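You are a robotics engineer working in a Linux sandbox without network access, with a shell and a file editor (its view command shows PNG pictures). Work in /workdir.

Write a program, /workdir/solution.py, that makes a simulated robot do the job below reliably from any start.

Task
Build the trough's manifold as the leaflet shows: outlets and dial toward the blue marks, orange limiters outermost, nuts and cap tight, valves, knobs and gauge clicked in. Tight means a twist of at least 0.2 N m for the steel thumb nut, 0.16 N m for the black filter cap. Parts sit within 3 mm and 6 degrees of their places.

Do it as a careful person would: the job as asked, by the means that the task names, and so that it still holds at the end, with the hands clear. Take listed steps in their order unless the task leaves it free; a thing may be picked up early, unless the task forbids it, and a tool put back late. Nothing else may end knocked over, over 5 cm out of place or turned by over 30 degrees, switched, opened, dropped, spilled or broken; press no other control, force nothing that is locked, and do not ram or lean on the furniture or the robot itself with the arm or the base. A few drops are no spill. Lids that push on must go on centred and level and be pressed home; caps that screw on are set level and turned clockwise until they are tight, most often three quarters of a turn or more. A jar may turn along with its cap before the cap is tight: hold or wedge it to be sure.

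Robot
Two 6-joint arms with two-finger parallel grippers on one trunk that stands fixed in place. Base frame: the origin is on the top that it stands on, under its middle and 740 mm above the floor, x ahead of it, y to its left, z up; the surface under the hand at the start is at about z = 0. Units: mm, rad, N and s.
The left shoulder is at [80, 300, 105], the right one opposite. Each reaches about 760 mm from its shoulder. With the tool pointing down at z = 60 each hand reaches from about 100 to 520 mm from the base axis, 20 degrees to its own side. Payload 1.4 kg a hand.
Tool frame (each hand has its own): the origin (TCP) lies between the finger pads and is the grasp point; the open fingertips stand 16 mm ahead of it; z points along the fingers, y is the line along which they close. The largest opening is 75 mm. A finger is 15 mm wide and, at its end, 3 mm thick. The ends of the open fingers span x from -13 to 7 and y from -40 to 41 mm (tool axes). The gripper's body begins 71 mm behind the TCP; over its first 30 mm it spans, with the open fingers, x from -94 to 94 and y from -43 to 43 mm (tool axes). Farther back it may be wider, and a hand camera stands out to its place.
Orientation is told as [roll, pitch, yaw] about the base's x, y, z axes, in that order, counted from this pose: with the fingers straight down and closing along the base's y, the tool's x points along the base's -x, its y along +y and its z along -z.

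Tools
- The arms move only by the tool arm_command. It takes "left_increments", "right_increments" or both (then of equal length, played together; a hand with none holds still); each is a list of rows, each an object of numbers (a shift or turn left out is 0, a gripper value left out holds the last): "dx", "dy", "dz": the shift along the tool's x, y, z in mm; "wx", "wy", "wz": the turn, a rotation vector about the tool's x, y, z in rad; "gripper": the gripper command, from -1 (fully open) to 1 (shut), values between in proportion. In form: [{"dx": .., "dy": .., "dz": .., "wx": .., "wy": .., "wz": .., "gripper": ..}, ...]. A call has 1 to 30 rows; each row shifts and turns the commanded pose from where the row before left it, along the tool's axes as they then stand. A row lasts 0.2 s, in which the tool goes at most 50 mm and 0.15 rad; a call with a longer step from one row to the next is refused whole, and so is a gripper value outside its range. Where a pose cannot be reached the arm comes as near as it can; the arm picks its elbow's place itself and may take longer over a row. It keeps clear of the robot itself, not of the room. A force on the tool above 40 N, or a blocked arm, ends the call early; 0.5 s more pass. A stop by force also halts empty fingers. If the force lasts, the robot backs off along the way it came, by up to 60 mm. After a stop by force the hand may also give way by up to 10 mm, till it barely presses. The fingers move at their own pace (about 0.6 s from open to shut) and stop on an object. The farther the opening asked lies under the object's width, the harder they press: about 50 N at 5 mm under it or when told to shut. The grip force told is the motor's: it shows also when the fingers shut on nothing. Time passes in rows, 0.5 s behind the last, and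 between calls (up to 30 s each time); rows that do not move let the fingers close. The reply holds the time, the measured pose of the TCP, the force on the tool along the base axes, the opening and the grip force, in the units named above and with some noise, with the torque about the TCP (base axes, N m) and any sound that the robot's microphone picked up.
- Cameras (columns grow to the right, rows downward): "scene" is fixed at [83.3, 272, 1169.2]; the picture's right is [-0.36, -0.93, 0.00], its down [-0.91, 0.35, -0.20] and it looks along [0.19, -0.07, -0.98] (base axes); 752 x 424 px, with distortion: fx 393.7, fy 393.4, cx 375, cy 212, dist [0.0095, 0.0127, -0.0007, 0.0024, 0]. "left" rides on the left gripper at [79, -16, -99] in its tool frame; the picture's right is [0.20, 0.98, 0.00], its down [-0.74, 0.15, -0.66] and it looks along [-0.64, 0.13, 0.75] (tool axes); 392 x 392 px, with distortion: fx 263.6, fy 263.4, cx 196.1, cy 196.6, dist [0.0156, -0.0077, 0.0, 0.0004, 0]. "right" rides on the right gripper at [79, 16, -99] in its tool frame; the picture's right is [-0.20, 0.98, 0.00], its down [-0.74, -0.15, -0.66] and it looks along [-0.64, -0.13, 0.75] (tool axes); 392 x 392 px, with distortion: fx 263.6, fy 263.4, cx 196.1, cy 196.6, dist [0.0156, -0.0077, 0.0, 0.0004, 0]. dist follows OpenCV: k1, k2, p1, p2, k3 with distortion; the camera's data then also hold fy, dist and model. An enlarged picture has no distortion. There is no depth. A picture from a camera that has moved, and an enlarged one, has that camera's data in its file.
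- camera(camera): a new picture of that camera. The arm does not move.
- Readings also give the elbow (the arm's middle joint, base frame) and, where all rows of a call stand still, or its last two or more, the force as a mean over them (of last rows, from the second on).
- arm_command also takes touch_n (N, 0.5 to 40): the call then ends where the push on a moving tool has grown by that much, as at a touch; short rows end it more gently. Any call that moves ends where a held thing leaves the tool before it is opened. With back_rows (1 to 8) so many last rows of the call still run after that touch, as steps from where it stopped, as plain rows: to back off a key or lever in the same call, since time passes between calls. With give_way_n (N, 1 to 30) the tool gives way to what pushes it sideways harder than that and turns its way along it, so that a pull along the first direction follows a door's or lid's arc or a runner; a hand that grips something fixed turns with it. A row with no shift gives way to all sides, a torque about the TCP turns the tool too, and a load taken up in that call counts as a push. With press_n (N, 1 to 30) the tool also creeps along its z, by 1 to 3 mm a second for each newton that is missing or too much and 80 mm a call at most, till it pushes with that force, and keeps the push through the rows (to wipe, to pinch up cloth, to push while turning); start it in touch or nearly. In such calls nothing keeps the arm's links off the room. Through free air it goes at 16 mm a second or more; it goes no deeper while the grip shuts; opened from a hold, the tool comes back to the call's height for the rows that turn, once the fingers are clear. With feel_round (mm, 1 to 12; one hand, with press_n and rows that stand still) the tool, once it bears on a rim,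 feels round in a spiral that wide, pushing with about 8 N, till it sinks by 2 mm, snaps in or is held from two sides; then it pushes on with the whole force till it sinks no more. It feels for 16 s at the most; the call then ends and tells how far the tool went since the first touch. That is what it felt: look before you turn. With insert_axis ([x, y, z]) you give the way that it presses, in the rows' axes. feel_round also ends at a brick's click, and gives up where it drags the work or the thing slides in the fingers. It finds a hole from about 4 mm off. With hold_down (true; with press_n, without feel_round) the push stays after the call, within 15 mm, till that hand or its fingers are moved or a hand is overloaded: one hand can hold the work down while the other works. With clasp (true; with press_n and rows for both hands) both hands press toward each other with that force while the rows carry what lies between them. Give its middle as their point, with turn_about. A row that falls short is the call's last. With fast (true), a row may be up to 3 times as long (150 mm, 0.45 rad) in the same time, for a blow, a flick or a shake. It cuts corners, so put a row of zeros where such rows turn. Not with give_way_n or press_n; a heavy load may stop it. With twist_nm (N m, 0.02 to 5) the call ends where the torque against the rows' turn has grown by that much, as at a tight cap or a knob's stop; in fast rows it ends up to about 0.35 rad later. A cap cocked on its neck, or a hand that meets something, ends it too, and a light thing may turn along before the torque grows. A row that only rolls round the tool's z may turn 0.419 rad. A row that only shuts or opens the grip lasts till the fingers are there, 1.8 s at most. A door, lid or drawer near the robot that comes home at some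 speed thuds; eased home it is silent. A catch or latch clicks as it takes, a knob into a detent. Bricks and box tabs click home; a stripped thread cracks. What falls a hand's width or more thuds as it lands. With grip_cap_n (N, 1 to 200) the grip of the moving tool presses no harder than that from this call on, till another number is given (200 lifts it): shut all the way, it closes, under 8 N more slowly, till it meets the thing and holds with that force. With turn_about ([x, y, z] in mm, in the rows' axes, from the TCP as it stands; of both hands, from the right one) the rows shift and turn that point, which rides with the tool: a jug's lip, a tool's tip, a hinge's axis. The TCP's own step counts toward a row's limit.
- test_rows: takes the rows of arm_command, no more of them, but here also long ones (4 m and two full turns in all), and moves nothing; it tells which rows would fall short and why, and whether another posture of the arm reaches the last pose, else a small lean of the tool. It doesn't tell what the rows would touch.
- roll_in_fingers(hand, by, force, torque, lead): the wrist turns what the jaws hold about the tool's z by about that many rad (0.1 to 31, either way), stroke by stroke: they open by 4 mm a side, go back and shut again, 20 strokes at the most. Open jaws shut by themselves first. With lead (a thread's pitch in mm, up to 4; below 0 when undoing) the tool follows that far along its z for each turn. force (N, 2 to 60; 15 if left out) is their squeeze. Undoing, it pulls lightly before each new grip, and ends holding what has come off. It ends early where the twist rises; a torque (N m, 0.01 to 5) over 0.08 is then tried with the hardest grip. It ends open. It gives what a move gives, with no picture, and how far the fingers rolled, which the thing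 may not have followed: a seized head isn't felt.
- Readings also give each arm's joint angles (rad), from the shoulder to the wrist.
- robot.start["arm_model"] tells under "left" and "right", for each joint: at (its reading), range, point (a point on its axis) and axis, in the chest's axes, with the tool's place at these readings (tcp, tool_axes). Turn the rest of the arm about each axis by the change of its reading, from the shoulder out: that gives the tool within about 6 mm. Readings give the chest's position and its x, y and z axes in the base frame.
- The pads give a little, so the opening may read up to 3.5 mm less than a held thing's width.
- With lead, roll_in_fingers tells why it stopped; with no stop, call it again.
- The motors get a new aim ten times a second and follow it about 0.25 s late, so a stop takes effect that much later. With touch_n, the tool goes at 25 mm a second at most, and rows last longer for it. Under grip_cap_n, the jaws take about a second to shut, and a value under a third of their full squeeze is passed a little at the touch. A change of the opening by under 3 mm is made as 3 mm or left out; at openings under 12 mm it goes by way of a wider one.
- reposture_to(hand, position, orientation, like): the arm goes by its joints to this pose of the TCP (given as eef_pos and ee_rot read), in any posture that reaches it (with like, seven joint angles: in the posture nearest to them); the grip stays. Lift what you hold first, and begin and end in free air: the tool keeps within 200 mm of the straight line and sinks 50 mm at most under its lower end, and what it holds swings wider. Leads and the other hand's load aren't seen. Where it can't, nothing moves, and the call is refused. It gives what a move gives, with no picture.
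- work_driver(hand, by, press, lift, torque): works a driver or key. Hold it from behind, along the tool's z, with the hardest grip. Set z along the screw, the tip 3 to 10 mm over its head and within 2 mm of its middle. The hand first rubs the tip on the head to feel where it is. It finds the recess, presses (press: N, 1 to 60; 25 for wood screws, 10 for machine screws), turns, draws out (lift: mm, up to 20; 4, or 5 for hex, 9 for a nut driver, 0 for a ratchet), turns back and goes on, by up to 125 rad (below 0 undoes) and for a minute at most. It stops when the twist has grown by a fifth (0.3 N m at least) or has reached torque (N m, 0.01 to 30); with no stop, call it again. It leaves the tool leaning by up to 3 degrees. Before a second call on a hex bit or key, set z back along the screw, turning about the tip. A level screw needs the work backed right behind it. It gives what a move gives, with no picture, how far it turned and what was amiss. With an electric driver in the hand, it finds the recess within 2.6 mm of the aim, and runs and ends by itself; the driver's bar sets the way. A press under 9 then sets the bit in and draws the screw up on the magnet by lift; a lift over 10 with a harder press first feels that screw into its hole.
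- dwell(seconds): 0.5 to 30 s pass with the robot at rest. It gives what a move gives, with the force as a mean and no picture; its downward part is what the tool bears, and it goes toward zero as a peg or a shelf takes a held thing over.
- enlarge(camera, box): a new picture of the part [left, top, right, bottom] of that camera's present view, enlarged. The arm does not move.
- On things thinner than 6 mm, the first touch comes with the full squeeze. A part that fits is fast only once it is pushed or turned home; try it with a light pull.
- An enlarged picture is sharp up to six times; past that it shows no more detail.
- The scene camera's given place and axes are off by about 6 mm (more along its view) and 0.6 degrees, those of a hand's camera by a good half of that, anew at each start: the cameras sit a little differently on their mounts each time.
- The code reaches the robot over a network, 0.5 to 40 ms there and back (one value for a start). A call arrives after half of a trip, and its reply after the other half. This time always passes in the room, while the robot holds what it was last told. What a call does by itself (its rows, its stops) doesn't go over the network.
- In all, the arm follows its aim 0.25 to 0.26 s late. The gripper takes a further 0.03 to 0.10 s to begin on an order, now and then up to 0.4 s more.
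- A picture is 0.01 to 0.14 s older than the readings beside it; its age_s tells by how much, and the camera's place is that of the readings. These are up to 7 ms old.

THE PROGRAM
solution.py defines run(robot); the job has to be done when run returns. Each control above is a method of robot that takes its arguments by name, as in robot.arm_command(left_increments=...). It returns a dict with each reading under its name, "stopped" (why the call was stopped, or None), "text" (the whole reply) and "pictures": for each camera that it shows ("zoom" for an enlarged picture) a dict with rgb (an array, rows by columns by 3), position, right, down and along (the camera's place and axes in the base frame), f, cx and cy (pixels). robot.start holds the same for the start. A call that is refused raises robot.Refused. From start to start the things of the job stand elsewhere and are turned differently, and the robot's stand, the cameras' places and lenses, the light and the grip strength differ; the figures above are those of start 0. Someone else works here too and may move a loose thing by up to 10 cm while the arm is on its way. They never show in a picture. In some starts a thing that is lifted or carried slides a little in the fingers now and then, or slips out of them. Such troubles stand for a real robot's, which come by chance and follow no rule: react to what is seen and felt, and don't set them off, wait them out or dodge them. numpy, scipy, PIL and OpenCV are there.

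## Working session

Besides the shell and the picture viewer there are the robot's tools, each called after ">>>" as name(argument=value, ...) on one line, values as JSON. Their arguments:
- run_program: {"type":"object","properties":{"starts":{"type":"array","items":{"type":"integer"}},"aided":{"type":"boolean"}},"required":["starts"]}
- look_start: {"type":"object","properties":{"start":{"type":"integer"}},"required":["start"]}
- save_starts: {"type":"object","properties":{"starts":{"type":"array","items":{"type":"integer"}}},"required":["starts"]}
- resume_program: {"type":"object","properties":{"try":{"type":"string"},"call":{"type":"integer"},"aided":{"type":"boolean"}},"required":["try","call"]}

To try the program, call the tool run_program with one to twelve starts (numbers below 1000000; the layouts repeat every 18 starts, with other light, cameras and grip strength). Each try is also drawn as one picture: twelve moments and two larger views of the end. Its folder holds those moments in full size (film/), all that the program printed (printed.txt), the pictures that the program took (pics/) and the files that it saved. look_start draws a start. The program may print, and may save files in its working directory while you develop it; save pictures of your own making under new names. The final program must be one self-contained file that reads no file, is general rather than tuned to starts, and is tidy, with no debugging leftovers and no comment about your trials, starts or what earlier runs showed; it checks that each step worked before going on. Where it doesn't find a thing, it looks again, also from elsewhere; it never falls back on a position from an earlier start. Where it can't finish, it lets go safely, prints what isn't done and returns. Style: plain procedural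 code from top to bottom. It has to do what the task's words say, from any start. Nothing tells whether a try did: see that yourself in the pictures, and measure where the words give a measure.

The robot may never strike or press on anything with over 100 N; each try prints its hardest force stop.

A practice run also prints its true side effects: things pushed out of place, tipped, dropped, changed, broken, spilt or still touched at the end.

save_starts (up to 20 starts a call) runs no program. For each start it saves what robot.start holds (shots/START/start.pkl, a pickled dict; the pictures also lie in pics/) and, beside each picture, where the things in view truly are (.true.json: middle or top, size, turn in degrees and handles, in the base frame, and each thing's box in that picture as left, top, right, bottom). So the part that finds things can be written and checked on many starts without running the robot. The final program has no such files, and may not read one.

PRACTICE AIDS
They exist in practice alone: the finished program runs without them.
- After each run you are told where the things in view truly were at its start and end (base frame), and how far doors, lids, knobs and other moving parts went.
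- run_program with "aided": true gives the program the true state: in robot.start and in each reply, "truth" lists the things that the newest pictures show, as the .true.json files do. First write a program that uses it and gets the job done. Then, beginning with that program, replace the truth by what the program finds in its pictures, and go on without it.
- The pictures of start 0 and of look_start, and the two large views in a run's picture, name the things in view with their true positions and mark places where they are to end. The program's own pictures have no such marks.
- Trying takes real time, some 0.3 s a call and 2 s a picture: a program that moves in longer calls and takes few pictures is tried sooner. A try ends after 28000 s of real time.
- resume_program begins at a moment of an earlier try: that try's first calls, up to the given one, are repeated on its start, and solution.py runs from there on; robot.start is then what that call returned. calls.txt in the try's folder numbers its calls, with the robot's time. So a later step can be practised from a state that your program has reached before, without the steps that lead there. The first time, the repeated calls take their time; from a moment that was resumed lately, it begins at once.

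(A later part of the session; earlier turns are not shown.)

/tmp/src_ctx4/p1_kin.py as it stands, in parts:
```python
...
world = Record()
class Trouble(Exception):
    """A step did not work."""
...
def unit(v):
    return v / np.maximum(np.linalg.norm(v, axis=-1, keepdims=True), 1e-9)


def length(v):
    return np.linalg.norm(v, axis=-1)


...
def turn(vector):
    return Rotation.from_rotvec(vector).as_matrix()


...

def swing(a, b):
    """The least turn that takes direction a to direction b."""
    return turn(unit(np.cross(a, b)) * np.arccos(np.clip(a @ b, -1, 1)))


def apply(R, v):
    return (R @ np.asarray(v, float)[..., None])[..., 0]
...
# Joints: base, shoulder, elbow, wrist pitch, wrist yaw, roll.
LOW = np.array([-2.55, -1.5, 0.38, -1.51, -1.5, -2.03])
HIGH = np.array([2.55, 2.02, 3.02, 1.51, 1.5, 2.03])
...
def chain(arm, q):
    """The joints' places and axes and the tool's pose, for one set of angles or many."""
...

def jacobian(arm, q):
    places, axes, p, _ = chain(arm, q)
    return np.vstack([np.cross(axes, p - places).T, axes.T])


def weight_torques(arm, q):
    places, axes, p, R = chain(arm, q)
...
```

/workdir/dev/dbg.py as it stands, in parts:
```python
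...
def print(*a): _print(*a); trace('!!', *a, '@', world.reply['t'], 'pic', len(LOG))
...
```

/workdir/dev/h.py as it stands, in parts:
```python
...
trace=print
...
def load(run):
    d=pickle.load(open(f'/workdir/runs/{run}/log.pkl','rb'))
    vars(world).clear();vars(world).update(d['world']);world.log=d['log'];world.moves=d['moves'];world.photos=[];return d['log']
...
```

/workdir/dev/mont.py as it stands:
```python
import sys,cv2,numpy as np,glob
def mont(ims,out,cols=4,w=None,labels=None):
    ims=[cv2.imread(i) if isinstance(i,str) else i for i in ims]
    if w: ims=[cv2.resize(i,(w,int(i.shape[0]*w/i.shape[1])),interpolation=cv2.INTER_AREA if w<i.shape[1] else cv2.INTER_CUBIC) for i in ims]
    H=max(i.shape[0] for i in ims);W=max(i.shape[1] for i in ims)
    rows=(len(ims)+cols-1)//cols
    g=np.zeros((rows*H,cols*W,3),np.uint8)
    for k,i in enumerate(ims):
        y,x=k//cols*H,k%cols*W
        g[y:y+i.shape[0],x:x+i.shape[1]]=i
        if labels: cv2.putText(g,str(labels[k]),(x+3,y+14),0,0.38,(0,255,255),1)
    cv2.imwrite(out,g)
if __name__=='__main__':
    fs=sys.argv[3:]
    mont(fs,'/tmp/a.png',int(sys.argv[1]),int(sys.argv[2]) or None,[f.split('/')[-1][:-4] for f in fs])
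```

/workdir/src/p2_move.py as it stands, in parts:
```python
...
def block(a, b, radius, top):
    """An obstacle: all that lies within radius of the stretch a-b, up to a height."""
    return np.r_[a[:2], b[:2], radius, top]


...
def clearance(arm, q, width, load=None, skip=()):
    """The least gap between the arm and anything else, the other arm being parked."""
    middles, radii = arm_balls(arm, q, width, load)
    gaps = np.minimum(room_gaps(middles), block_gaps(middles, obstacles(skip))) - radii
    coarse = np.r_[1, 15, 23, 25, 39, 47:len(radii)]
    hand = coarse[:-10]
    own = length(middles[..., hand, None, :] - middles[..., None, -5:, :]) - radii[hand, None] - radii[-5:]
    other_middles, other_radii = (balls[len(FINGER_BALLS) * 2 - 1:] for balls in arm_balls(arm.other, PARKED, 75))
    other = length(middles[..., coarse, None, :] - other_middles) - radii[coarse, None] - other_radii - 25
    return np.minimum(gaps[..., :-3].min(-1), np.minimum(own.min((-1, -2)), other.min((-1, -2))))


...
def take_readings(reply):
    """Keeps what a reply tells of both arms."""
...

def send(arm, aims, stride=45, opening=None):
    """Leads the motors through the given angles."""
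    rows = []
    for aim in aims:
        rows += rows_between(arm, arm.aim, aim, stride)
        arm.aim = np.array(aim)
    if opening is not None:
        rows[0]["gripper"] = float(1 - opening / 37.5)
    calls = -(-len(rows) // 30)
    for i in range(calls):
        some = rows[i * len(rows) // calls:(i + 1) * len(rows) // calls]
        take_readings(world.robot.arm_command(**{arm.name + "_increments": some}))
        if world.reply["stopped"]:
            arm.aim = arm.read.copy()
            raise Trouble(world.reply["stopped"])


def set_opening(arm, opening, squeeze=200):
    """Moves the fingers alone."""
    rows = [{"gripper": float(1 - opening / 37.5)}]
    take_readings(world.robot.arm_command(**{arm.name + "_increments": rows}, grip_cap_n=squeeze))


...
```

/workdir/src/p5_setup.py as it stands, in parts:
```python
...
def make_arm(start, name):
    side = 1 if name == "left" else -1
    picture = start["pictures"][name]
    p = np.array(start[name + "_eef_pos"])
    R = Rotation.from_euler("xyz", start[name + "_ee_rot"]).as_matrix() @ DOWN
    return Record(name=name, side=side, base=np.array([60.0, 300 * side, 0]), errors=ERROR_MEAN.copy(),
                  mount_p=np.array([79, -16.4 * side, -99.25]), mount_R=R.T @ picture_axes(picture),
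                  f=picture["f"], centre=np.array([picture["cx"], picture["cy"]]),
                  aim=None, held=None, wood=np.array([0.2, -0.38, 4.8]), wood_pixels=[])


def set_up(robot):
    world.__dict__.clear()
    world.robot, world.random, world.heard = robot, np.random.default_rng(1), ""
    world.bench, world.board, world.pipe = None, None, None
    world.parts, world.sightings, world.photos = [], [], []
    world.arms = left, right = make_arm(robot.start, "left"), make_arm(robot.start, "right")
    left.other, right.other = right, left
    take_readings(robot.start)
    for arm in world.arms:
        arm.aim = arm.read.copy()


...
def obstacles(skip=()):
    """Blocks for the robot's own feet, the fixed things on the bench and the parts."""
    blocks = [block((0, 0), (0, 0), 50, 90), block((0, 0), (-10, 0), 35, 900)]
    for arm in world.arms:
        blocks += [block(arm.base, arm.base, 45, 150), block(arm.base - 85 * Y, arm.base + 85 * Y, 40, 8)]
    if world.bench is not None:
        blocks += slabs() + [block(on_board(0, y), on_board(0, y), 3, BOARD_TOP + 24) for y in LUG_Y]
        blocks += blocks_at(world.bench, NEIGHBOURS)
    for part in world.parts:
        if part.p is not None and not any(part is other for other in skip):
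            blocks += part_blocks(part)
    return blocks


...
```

```bash
cd /workdir && cat > /tmp/g4.py <<'EOF'
import sys; sys.path.insert(0,'dev')
from h import *
for run,t0,k in (('030_start7',852.4,1),('030_start0',826.6,0)):
    load(run)
    for i,m in enumerate(world.moves):
        if t0-4<m['t']<t0+8:
            print(m['t'],((m['aims'][k]-m['reads'][k])*1000).round(),m['reads'][k].round(2),m[('left','right')[k]+'_grip_width'],m[('left','right')[k]+'_ft_torque'],'reach' in m['text'])
EOF
python /tmp/g4.py | cut -c1-600; grep -n " 852.4\| 851\| 853" runs/030_start7/calls.txt | cut -c1-300
```

```text
849.0 [-9. 10.  6. -6.  1. 29.] [ 0.6   0.14  1.93  1.04  0.02 -0.26] 23.7 [0.06, -0.01, 0.24] False
851.1 [-17.  -8.  24.  -4.   1.  48.] [0.49 0.11 1.96 1.03 0.02 0.41] 23.6 [0.11, -0.06, 0.45] False
852.4 [-18.  -8.  24.  -4.   1.  56.] [0.5  0.11 1.96 1.03 0.02 0.4 ] 36.4 [0.0, -0.01, 0.03] True
853.7 [-13.  -9.  -4.  13.   1.  41.] [0.51 0.08 1.81 1.19 0.02 0.36] 36.4 [0.02, -0.07, -0.03] False
854.7 [-14. -11.  -1.  12.   0.  40.] [0.51 0.08 1.81 1.19 0.02 0.36] 36.4 [0.04, -0.01, 0.02] False
855.9 [-15. -10.  -1.  14.  -1.  39.] [0.51 0.08 1.81 1.19 0.02 0.36] 36.4 [0.01, -0.07, -0.02] False
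857.7 [117. -18. -13.  36. 123. 125.] [-0.09 -0.73  1.75  1.34 -0.1  -0.19] 36.4 [-0.03, -0.05, -0.08] False
823.1 [-14.  20.  15. -22. -11.  45.] [-0.64  0.45  1.51  1.15 -0.01 -0.31] 23.0 [0.11, -0.1, 0.47] False
825.2 [-14.   7.  26. -33.  -4.  36.] [-0.73  0.42  1.56  1.14 -0.01  0.41] 23.8 [0.01, 0.06, 0.33] False
826.6 [-15.   7.  25. -33.  -2.  38.] [-0.73  0.42  1.56  1.14 -0.01  0.41] 35.6 [0.0, -0.01, 0.02] True
827.9 [ -7. -16.  21. -16.  -2.  32.] [-0.72  0.41  1.39  1.33 -0.01  0.38] 35.6 [-0.03, -0.07, -0.04] False
829.0 [ -8. -15.  20. -14.  -3.  31.] [-0.72  0.4   1.39  1.32 -0.01  0.38] 35.6 [-0.03, -0.06, 0.0] False
830.3 [ -8. -15.  20. -15.  -3.  31.] [-0.72  0.4   1.39  1.32 -0.01  0.38] 35.6 [-0.02, -0.06, -0.01] False
833.7 [-57.  51. -57.  -4.   6.  -3.] [ 1.1   0.44  1.39  1.3  -0.02  0.95] 35.6 [-0.06, 0.07, 0.06] False
589:589 851.1 s arm_command
590:590 852.4 s arm_command
591:591 853.7 s arm_command
```

```bash
cd /workdir && python dev/tr.py 030_start0 0 8 | cut -c1-1800; grep -n "twist\|gripped\|stop" runs/030_start0/trace.txt | sed -n 3,75p | cut -c1-100
```

```text
== 00pipe 160.5 pipe left 2.6 final [482.4 272.6 -0.] 0 0 160.5; #159see pipe [0.5 -3.7 -4.2] 0.75 0.79 119; ~ down [0.9 -0.7 0.4]; g24.8 h h #162s[-1.6,-2.0,0.0]0.88,63 ~ h s ~ entry [4.6 1.9]; rocked [6.5 4.8]; depth [24.1 22.5]; #165s[0.2,0.6,-3.0]0.79,33 #166lug [-1.6 0.4 0.9] 0.73 42; #167s[-3.1,-1.8,-1.4]0.88,41 #168lug [1.3 -0.2 -1.2] 0.76 47; 
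== 01nut 209.7 nut left 3.0 final [320.9 577.7 7.3] 32 45 209.7; #169see nut [2.1 -0.3 -2.6] 0.77 0.77 113; ~ ~ down [0.5 0.9 -0.3]; g23.8 h h s ~ h #174s[1.9,-0.3,0.4]0.85,69 ~ ~ entry [2.7]; h s ~ h s ~ entry [1.5]; h s ~ h s entry [2.5]; h s ~ h s entry [1.]; h s ~ h s entry [8.1]; depth [10.8]; #191s[2.0,-0.3,1.1]0.71,66 #192see nut [1. 0.6 -2.2] 0.77 1.0 134; stands [0.8 0.3 -4.2] 7.3 0.7 0.4; screw nut left 41; #193s[-0.6,-2.8,1.8]0.83,86 #194see nut [2.5 1.6 -0.8] 0.82 0.78 145; stands [0.7 0.1 4.1] 11.4 0.7 0.0; ~ down [1.7 0.3 2.8]; g23.4 g23.4 g23.8 g23.8 g23.8 g23.4 g23.4 g23.8 g23.8 g23.8 g0.0 !! Setback: the fingers missed the nut @ 521.0 pic 195; screw nut left 41; #195s[-2.2,-2.8,0.8]0.71,83 #196see nut [2. 1.2 -9.9] 0.77 0.8 117; stands [0.6 0.1 -5.7] 5.7 0.4 0.1; ~ down [-0.6 1.8 1.2]; g23.4 T30/46 T26/34 #197s[-3.1,-2.2,1.5]0.75,95 #198see nut [1.8 1.8 -4.1] 0.75 0.82 114; stands [0.6 0.3 0.2] 5.7 0.7 -0.3; 
== 02nut 550.0 nut left 3.0 final [206.2 591.9 7.5] 33 45 550.0; #199see nut [-3.7 -0.2 1.2] 0.81 0.72 118; ~ down [0.8 1.2 1.4]; g24.1 #200h[-1.1,-0.1,-1.4]4,0.83 h #202s[-1.6,-3.2,-2.3]0.82,102 ~ h s ~ entry [6.4]; depth [13.3]; #205s[-1.5,-2.8,-2.4]0.7,74 #206see nut [-0.2 0.3 -0.5] 0.85 0.45 127; stands [-0.1 0.3 -0.6] 10.9 0.4 -0.5; screw nut left 41; #207s[-2.6,0.4,-2.2]0.88,111 #208see nut [-0.2 0. 0.2] 0.79 0.88 136; stands [-0.1 -0. -0.1] 10.7 0.8 -0.2; ~ down [-0.4 0. -0.6]; g23.8 g23.4 g23.4 g23.8 g23.8 g23.8 g23.4 g23.8 g23.8 g23.8 g23.8 T15/22 T42/44 T28/34 #209s[-5.6,1.7,-1.5]0.85,115 #210see nut [-0.1 -0.4 0.3] 0.79 0.8 128; stands [-0.3 -0.2 0.8] 5.1 1.1 0.3; 
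== 03filter 830.3 filter left 3.0 final [218.9 644.5 0.] 0 0 830.3; #211see filter [-2.5 -0.6 0.2] 0.92 0.71 122; ~ ~ ~ down [2.3 0.8 -0.2]; g18.0 h h #214s[-3.9,-1.3,0.7]0.71,138 ~ h s ~ ~ entry [7.4]; depth [21.2]; #217s[-4.1,-1.6,0.6]0.64,99 #218see filter [0.8 -0.1 -2.2] 0.81 0.76 80; stands [0.2 -0.2 -0.9] 25.1 0.2 0.4; 
== 04cap 873.5 cap left 2.9 final [312.8 712.4 0.] 0 0 873.5; #219see cap [-4.5 1.1 -1.2] 0.91 0.87 156; ~ down [-1. 0.6 0.3]; g36.0 #220h[1.2,-1.7,-0.3]8,0.91 h #222s[-3.7,-1.2,1.2]0.65,118 ~ h s ~ entry [2.4]; h #226s[-1.7,0.2,1.4]0.7,94 ~ h s ~ entry [2.5]; h s ~ h #232s[1.6,-0.0,-0.8]0.82,86 ~ entry [5.5]; #233s[-4.4,-1.7,0.8]0.72,80 #234see cap [0.9 0.5 -2.4] 0.89 0.99 151; stands [0.2 0.3 -0.8] 47.9 0.6 0.6; screw cap left 41; #235s[-2.5,-1.0,0.2]0.83,89 #236see cap [0.6 0.7 -1.4] 0.9 0.94 152; stands [-0. 0.4 0.1] 48.1 0.4 0.4; ~ down [0.6 0.2 -0.]; g36.0 g35.6 g36.0 g36.4 g36.0 T18/28 g36.0 T32/37 T46/55 #237s[-3.2,-2.8,0.5]0.85,90 #238see cap [0.5 0.8 -1.6] 0.89 0.91 148; stands [-0. 0.3 -0.2] 43.8 0.5 0.7; 
== 05limiter 1059.8 limiter left 3.0 final [225.7 -55.7 0.] 0 0 1059.8; #239see limiter [-1.5 0.2 -0.5] 0.93 0.9 142; ~ down [0.5 1.1 -0.1]; g14.8 #240h[-2.1,-0.2,0.0]7,0.89 h #242s[-4.0,-1.2,-2.1]0.91,217 ~ h s ~ entry [8.1]; #245s[-5.2,-1.1,-0.6]0.88,204 #246see limiter [1. 0.1 -1.3] 0.79 0.33 66; stands [0.3 -0.1 0.5] 26.5 0.4 0.1; 
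== 06limiter 1091.6 limiter left 3.0 final [192.8 124.4 0.] 0 0 1091.6; #247see limiter [0.4 -2.6 0.1] 0.93 0.87 140; ~ down [-0.7 1.6 -0.2]; g14.4 #248h[-1.7,0.6,0.3]8,0.91 h #250s[-4.7,-1.3,-1.4]0.88,252 ~ h s entry [7.6]; #253s[-5.5,-1.6,-0.7]0.89,239 #254see limiter [1.2 0.2 -1.4] 0.8 0.38 69; stands [0.3 0. 0.7] 26.7 0.3 0.0; 
== 07limiter 1117.1 limiter left 1.5 final [142.3 -203.4 0.] 30 30 1117.1; #255see limiter [-1.5 2. 2.4] 0.92 1.0 113; ~ down [-2. 2. 0.3]; g14.4 #256h[-1.7,-0.5,-2.1]12,0.88 h #258s[-2.1,-0.7,-0.0]0.88,180 ~ h #260s[-0.1,-1.7,0.7]0.87,98 ~ entry [4.]; #261s[-2.4,-1.1,0.6]0.92,179 #262see limiter [-0.7 0.5 -2.5] 0.84 0.88 114; stands [-0.6 0.3 -1.] 25.0 1.1 0.0; 
== 08limiter 1150.2 limiter left 2.2 final [505.7 30.8 0.] 10 10 1150.2; #263see limiter [-6.9 -7.6 0.2] 0.04 0.0 6; !! Setback: the limiter is not where it had been @ 1157.9 pic 264; #267found limiter [462. 112.7 18.] 180; !! _move(part, goals) for part in parts), True; ~~~~~~~^^^^^^^^^^^^^^^^^^^^^^^^^^^^^^^^^^^^^^^^^^^^; File "solution.py", line 1435, in best_of; return max(filter(None, moves), key=lambda move: move.merit, default=None); File "solution.py", line 1654, in <genexpr>; move, final = best_of(direct_move(part, goals) for part in parts), True; ~~~~~~~~~~~^^^^^^^^^^^^^; File "solution.py", line 1439, in direct_move; grips = grips_for(part.kind, is_lying(part)); File "solution.py", line 1361, in grips_for; grips = [grip(CROSSING[kind] * Z, lean, 5.5, width, 0) for lean in np.arange(35, 130, 5)]; ~~~~~~~~^^^^^^; KeyError: 'limiter'; @ 1168.9 pic 268;
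92:  gripped nut 23.4 49.9
93:   twist [3.  8.1] [4.  3.1] [3.3 1.2 1. ]
94:   twist [5.  7.5] [4.  3.1] [2.  1.8 0.6]
95:   twist [7.  1.8] [4.  3.1] [1.7 3.1 0.9]
96:   twist [8. 2.] [4.  3.1] [2.6 4.3 0.7]
97:   twist [ 3.  11.6] [4.  3.1] [3.4 5.2 0.5]
98:  gripped nut 23.4 50.3
99:   twist [ 2. 10.] [8.  6.4] [3.  1.2 1.2]
100:   twist [1.  0.5] [8.  6.4] [1.9 2.  1.4]
101:   twist [-1.  -0.5] [8.  6.4] [1.4 3.3 1.3]
102:   twist [-4.  -6.4] [8.  6.4] [2.3 4.9 1.1]
103:   twist [ 1.  -4.8] [8.  6.4] [3.3 5.7 1.3]
104:  gripped nut 23.8 50.1
105:   twist [5.  3.7] [5.  8.4] [3.  1.1 1.5]
106:   twist [5.  0.5] [5.  8.4] [1.5 1.5 1.7]
107:   twist [ 3.  -5.8] [5.  8.4] [1.4 3.2 1.6]
108:   twist [ 6.  -4.1] [5.  8.4] [1.9 4.5 1.4]
109:   twist [ 6.  -4.6] [5.  8.4] [2.3 6.1 1.4]
110:  gripped nut 23.8 50.4
111:   twist [ 6. 12.] [2.  4.1] [2.9 1.9 1.7]
112:   twist [4.  2.2] [2.  4.1] [2.2 2.2 1.4]
113:   twist [2.  1.3] [2.  4.1] [1.5 3.3 1.4]
114:   twist [ 4.  -5.7] [2.  4.1] [2.5 4.4 1.6]
115:   twist [ 4.  -6.5] [2.  4.1] [2.9 5.5 1.3]
116:  gripped nut 23.8 50.0
117:   twist [ 5.  10.5] [5.  1.3] [2.4 1.1 1.3]
118:   twist [ 4. -1.] [5.  1.3] [1.6 1.9 1.2]
119:   twist [6.  4.2] [5.  1.3] [1.  3.4 1.3]
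120:   twist [ 4.  -5.1] [5.  1.3] [1.8 4.5 1.5]
121:   twist [2.  2.6] [5.  1.3] [2.6 5.1 1.3]
122:  gripped nut 23.4 50.3
123:   twist [6.  5.2] [3.  7.1] [2.7 2.2 2.1]
124:   twist [ 6.  -3.6] [3.  7.1] [2.3 2.7 2.2]
125:   twist [ 3. -5.] [3.  7.1] [1.7 3.3 2.2]
126:   twist [ 5.  -8.7] [3.  7.1] [2.5 3.6 2.2]
127:   twist [ 3.  -3.8] [3.  7.1] [2.5 4.9 2.5]
128:  gripped nut 23.4 50.2
129:   twist [8. 3.] [0.  4.6] [2.6 3.1 2. ]
130:   twist [12.   2.4] [0.  4.6] [2.1 2.7 1.7]
131:   twist [ 4. -6.] [0.  4.6] [2.3 3.2 2.1]
132:   twist [ 4.  -4.6] [0.  4.6] [2.5 3.3 1.9]
133:   twist [14.   3.3] [0.  4.6] [2.9 3.8 2. ]
134:  gripped nut 23.8 50.1
135:   twist [3.  5.8] [4.  0.5] [1.9 2.8 2.5]
136:   twist [-7.   2.4] [4.  0.5] [2.  2.9 2.5]
137:   twist [5.  0.6] [4.  0.5] [1.7 3.  2.1]
138:   twist [ 5.  -0.1] [4.  0.5] [2.  3.7 2.2]
139:   twist [ 1.  -1.8] [4.  0.5] [1.6 4.7 2.3]
140:  gripped nut 23.8 50.4
141:   twist [-3.   2.3] [7. 2.] [1.8 2.4 2.6]
142:   twist [ 2.  -4.4] [7. 2.] [1.4 2.5 2.6]
143:   twist [ 6.  -2.9] [7. 2.] [1.  3.4 2.8]
144:   twist [ 1.  -9.2] [7. 2.] [1.6 3.8 2.8]
145:   twist [-1.  -7.7] [7. 2.] [1.6 5.6 2.9]
146:  gripped nut 23.8 49.6
147:   twist [1. 3.] [7.  0.8] [1.8 3.4 2.6]
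148:   twist [-2.   3.1] [7.  0.8] [1.9 3.  2.5]
149:   twist [ 2.  -0.1] [7.  0.8] [2.1 3.  2.7]
150:   twist [ 3.  -1.4] [7.  0.8] [1.6 3.  2.4]
151:   twist [ 2.  -2.5] [7.  0.8] [1.5 4.1 2.4]
152:  gripped nut 0.0 38.7
160:  gripped nut 23.4 50.2
161:   twist [30.  46.3] [ 2.  -1.8] [3.3 2.5 0.8]
162:   twist [26.  34.4] [ 2.  -1.8] [1.7 1.7 0.9]
171:  gripped nut 24.1 50.3
190:  gripped nut 23.8 49.9
191:   twist [-3.  -0.2] [ 8.  12.2] [ 0.8 -1.4  0.5]
192:   twist [ 1.  -4.6] [ 8.  12.2] [ 0.9 -0.3  0.5]
193:   twist [0.  0.2] [ 8.  12.2] [1.9 0.3 0.6]
194:   twist [-5.  -1.7] [ 8.  12.2] [ 3.1 -0.1  0.5]
195:   twist [-1.  -4.9] [ 8.  12.2] [5.1 0.4 0.9]
196:  gripped nut 23.4 49.6
197:   twist [3.  0.3] [ 6.  10.1] [ 1.2 -1.3  2. ]
```

```bash
cd /workdir && cp -r src /tmp/src_ctx5a && python - <<'EOF'
import re
def sub(f,a,b,n=1):
    s=open(f).read(); assert s.count(a)>=1,(f,a); assert n==0 or s.count(a)==n,(f,a,s.count(a)); open(f,'w').write(s.replace(a,b))
# ---- p1
f='src/p1_kin.py'
sub(f,'''def swing(a, b):
    """The least turn that takes direction a to direction b."""
    return turn(unit(np.cross(a, b)) * np.arccos(np.clip(a @ b, -1, 1)))


''','')
sub(f,'''def jacobian(arm, q):
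    places, axes, p, _ = chain(arm, q)
    return np.vstack([np.cross(axes, p - places).T, axes.T])


''','')
sub(f,'LOW = np.array([-2.55, -1.5,','LOW = np.array([-2.55, -1.3,')
# ---- p2
f='src/p2_move.py'
sub(f,'''    own = length(middles[..., hand, None, :] - middles[..., None, -5:, :]) - radii[hand, None] - radii[-5:]
''','''    own = length(middles[..., hand, None, :] - middles[..., None, -5:, :]) - radii[hand, None] - radii[-5:] - 8
''')
sub(f,'''    return np.minimum(gaps[..., :-3].min(-1), np.minimum(own.min((-1, -2)), other.min((-1, -2))))
''','''    refused = [150 * (abs(q - posture).max(-1) - 0.2) for posture in arm.refused]
    return np.min([gaps[..., :-3].min(-1), own.min((-1, -2)), other.min((-1, -2))] + refused, 0)
''')
sub(f,'''        take_readings(world.robot.arm_command(**{arm.name + "_increments": some}))
        if world.reply["stopped"]:
            arm.aim = arm.read.copy()
            raise Trouble(world.reply["stopped"])
''','''        if not command(arm, some):
            raise Trouble(world.reply["stopped"] or "the %s arm fell short" % arm.name)
''')
sub(f,'''def send(arm, aims, stride=45, opening=None):''','''def command(arm, rows, **options):
    """Plays rows and tells whether they ran to their end; if not, the arm goes on from where it stands."""
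    take_readings(world.robot.arm_command(**{arm.name + "_increments": rows}, **options))
    if "robot's body" in world.reply["text"]:
        arm.refused.append(arm.q)
    if world.reply["stopped"] or "out of reach" in world.reply["text"]:
        trace("  halted", world.reply["stopped"], [l for l in world.reply["text"].split("\\n") if "reach" in l], arm.read.round(2).tolist())
        arm.aim = arm.read.copy()
        return False
    return True


def send(arm, aims, stride=45, opening=None):''')
sub(f,'''    rows = [{"gripper": float(1 - opening / 37.5)}]
    take_readings(world.robot.arm_command(**{arm.name + "_increments": rows}, grip_cap_n=squeeze))
''','''    command(arm, [{"gripper": float(1 - opening / 37.5)}], grip_cap_n=squeeze)
''')
# ---- p5
f='src/p5_setup.py'
sub(f,'aim=None, held=None,','aim=None, held=None, refused=[],')
sub(f,'''    blocks = [block((0, 0), (0, 0), 50, 90), block((0, 0), (-10, 0), 35, 900)]''','''    blocks = [block((0, 0), (0, 0), 56, 100), block((0, 0), (-10, 0), 44, 900)]''')
sub(f,'block(arm.base, arm.base, 45, 150)','block(arm.base, arm.base, 54, 160)')
sub(f,'''    world.robot, world.random, world.heard = robot, np.random.default_rng(1), ""
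''','''    world.robot, world.random, world.heard, world.unrest = robot, np.random.default_rng(1), "", 0
''')
EOF
cat > /tmp/g5.py <<'EOF'
import sys; sys.path.insert(0,'dev')
from h import *
load('030_start7')
for a in world.arms: a.refused=[]
ms=[m for m in world.moves if 1474<m['t']<1479]
for m in ms: print(m['t'],[r.round(2) for r in m['reads']])
EOF
python /tmp/g5.py; python - <<'EOF'
import pickle
T=pickle.load(open('/workdir/dev/truth18.pkl','rb'))
for t in T[0]: print({k:v for k,v in t.items() if k not in('box',)})
EOF
```

```text
1474.6 [array([-1.41,  0.6 ,  1.44,  0.64, -0.14, -0.67]), array([-0.49, -0.78,  1.99,  1.52, -0.6 , -0.04])]
1476.1 [array([-1.41,  0.58,  1.31,  0.8 , -0.14, -0.67]), array([-0.49, -0.78,  1.99,  1.52, -0.6 , -0.04])]
1477.1 [array([-1.41,  0.58,  1.31,  0.8 , -0.14, -0.67]), array([-0.49, -0.78,  1.99,  1.52, -0.6 , -0.04])]
1477.9 [array([-1.41,  0.58,  1.31,  0.8 , -0.14, -0.67]), array([-0.49, -0.78,  1.99,  1.52, -0.6 , -0.04])]
{'name': 'brass manifold pipe', 'centre': [487.0, 276.0, 27.0], 'size': [372.0, 67.0, 54.0], 'yaw': -89.0, 'tilt': 0, 'foot_top_z': [0.0, 54.0]}
{'name': 'mesh filter', 'centre': [218.0, 644.0, 20.0], 'size': [19.0, 19.0, 40.0], 'yaw': 132.0, 'tilt': 0, 'foot_top_z': [0.0, 40.0]}
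{'name': 'orange flow limiter', 'centre': [511.0, 34.0, 9.0], 'size': [16.0, 16.0, 18.0], 'yaw': 4.0, 'tilt': 0, 'foot_top_z': [0.0, 18.0]}
{'name': 'green flow limiter', 'centre': [199.0, 125.0, 9.0], 'size': [16.0, 16.0, 18.0], 'yaw': 92.0, 'tilt': 0, 'foot_top_z': [0.0, 18.0]}
{'name': 'green flow limiter', 'centre': [152.0, -199.0, 9.0], 'size': [16.0, 16.0, 18.0], 'yaw': -82.0, 'tilt': 0, 'foot_top_z': [0.0, 18.0]}
{'name': 'orange flow limiter', 'centre': [233.0, -52.0, 9.0], 'size': [16.0, 16.0, 18.0], 'yaw': 38.0, 'tilt': 0, 'foot_top_z': [0.0, 18.0]}
{'name': 'steel thumb nut', 'centre': [320.0, 562.0, 11.0], 'size': [25.0, 25.0, 33.0], 'yaw': 80.0, 'tilt': 77, 'foot_top_z': [-5.0, 27.0]}
{'name': 'steel thumb nut', 'centre': [222.0, 587.0, 11.0], 'size': [25.0, 25.0, 33.0], 'yaw': 164.0, 'tilt': 77, 'foot_top_z': [-5.0, 27.0]}
{'name': 'black filter cap', 'centre': [311.0, 714.0, 14.0], 'size': [37.0, 37.0, 28.0], 'yaw': 152.0, 'tilt': 0, 'foot_top_z': [0.0, 28.0]}
{'name': 'white valve head', 'centre': [409.0, 210.0, 12.0], 'size': [24.0, 24.0, 37.0], 'yaw': -177.0, 'tilt': 90, 'foot_top_z': [0.0, 24.0]}
{'name': 'blue valve knob', 'centre': [250.0, -158.0, 8.0], 'size': [35.0, 35.0, 15.0], 'yaw': -70.0, 'tilt': 0, 'foot_top_z': [0.0, 15.0]}
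{'name': 'white valve head', 'centre': [162.0, -280.0, 12.0], 'size': [24.0, 24.0, 37.0], 'yaw': -141.0, 'tilt': 90, 'foot_top_z': [0.0, 24.0]}
{'name': 'blue valve knob', 'centre': [596.0, -27.0, 8.0], 'size': [35.0, 35.0, 15.0], 'yaw': -4.0, 'tilt': 0, 'foot_top_z': [0.0, 15.0]}
{'name': 'white valve head', 'centre': [211.0, 183.0, 12.0], 'size': [24.0, 24.0, 37.0], 'yaw': -10.0, 'tilt': 90, 'foot_top_z': [0.0, 24.0]}
{'name': 'blue valve knob', 'centre': [563.0, -135.0, 8.0], 'size': [35.0, 35.0, 15.0], 'yaw': -134.0, 'tilt': 0, 'foot_top_z': [0.0, 15.0]}
{'name': 'white valve head', 'centre': [285.0, -9.0, 12.0], 'size': [24.0, 24.0, 37.0], 'yaw': 51.0, 'tilt': 90, 'foot_top_z': [0.0, 24.0]}
```

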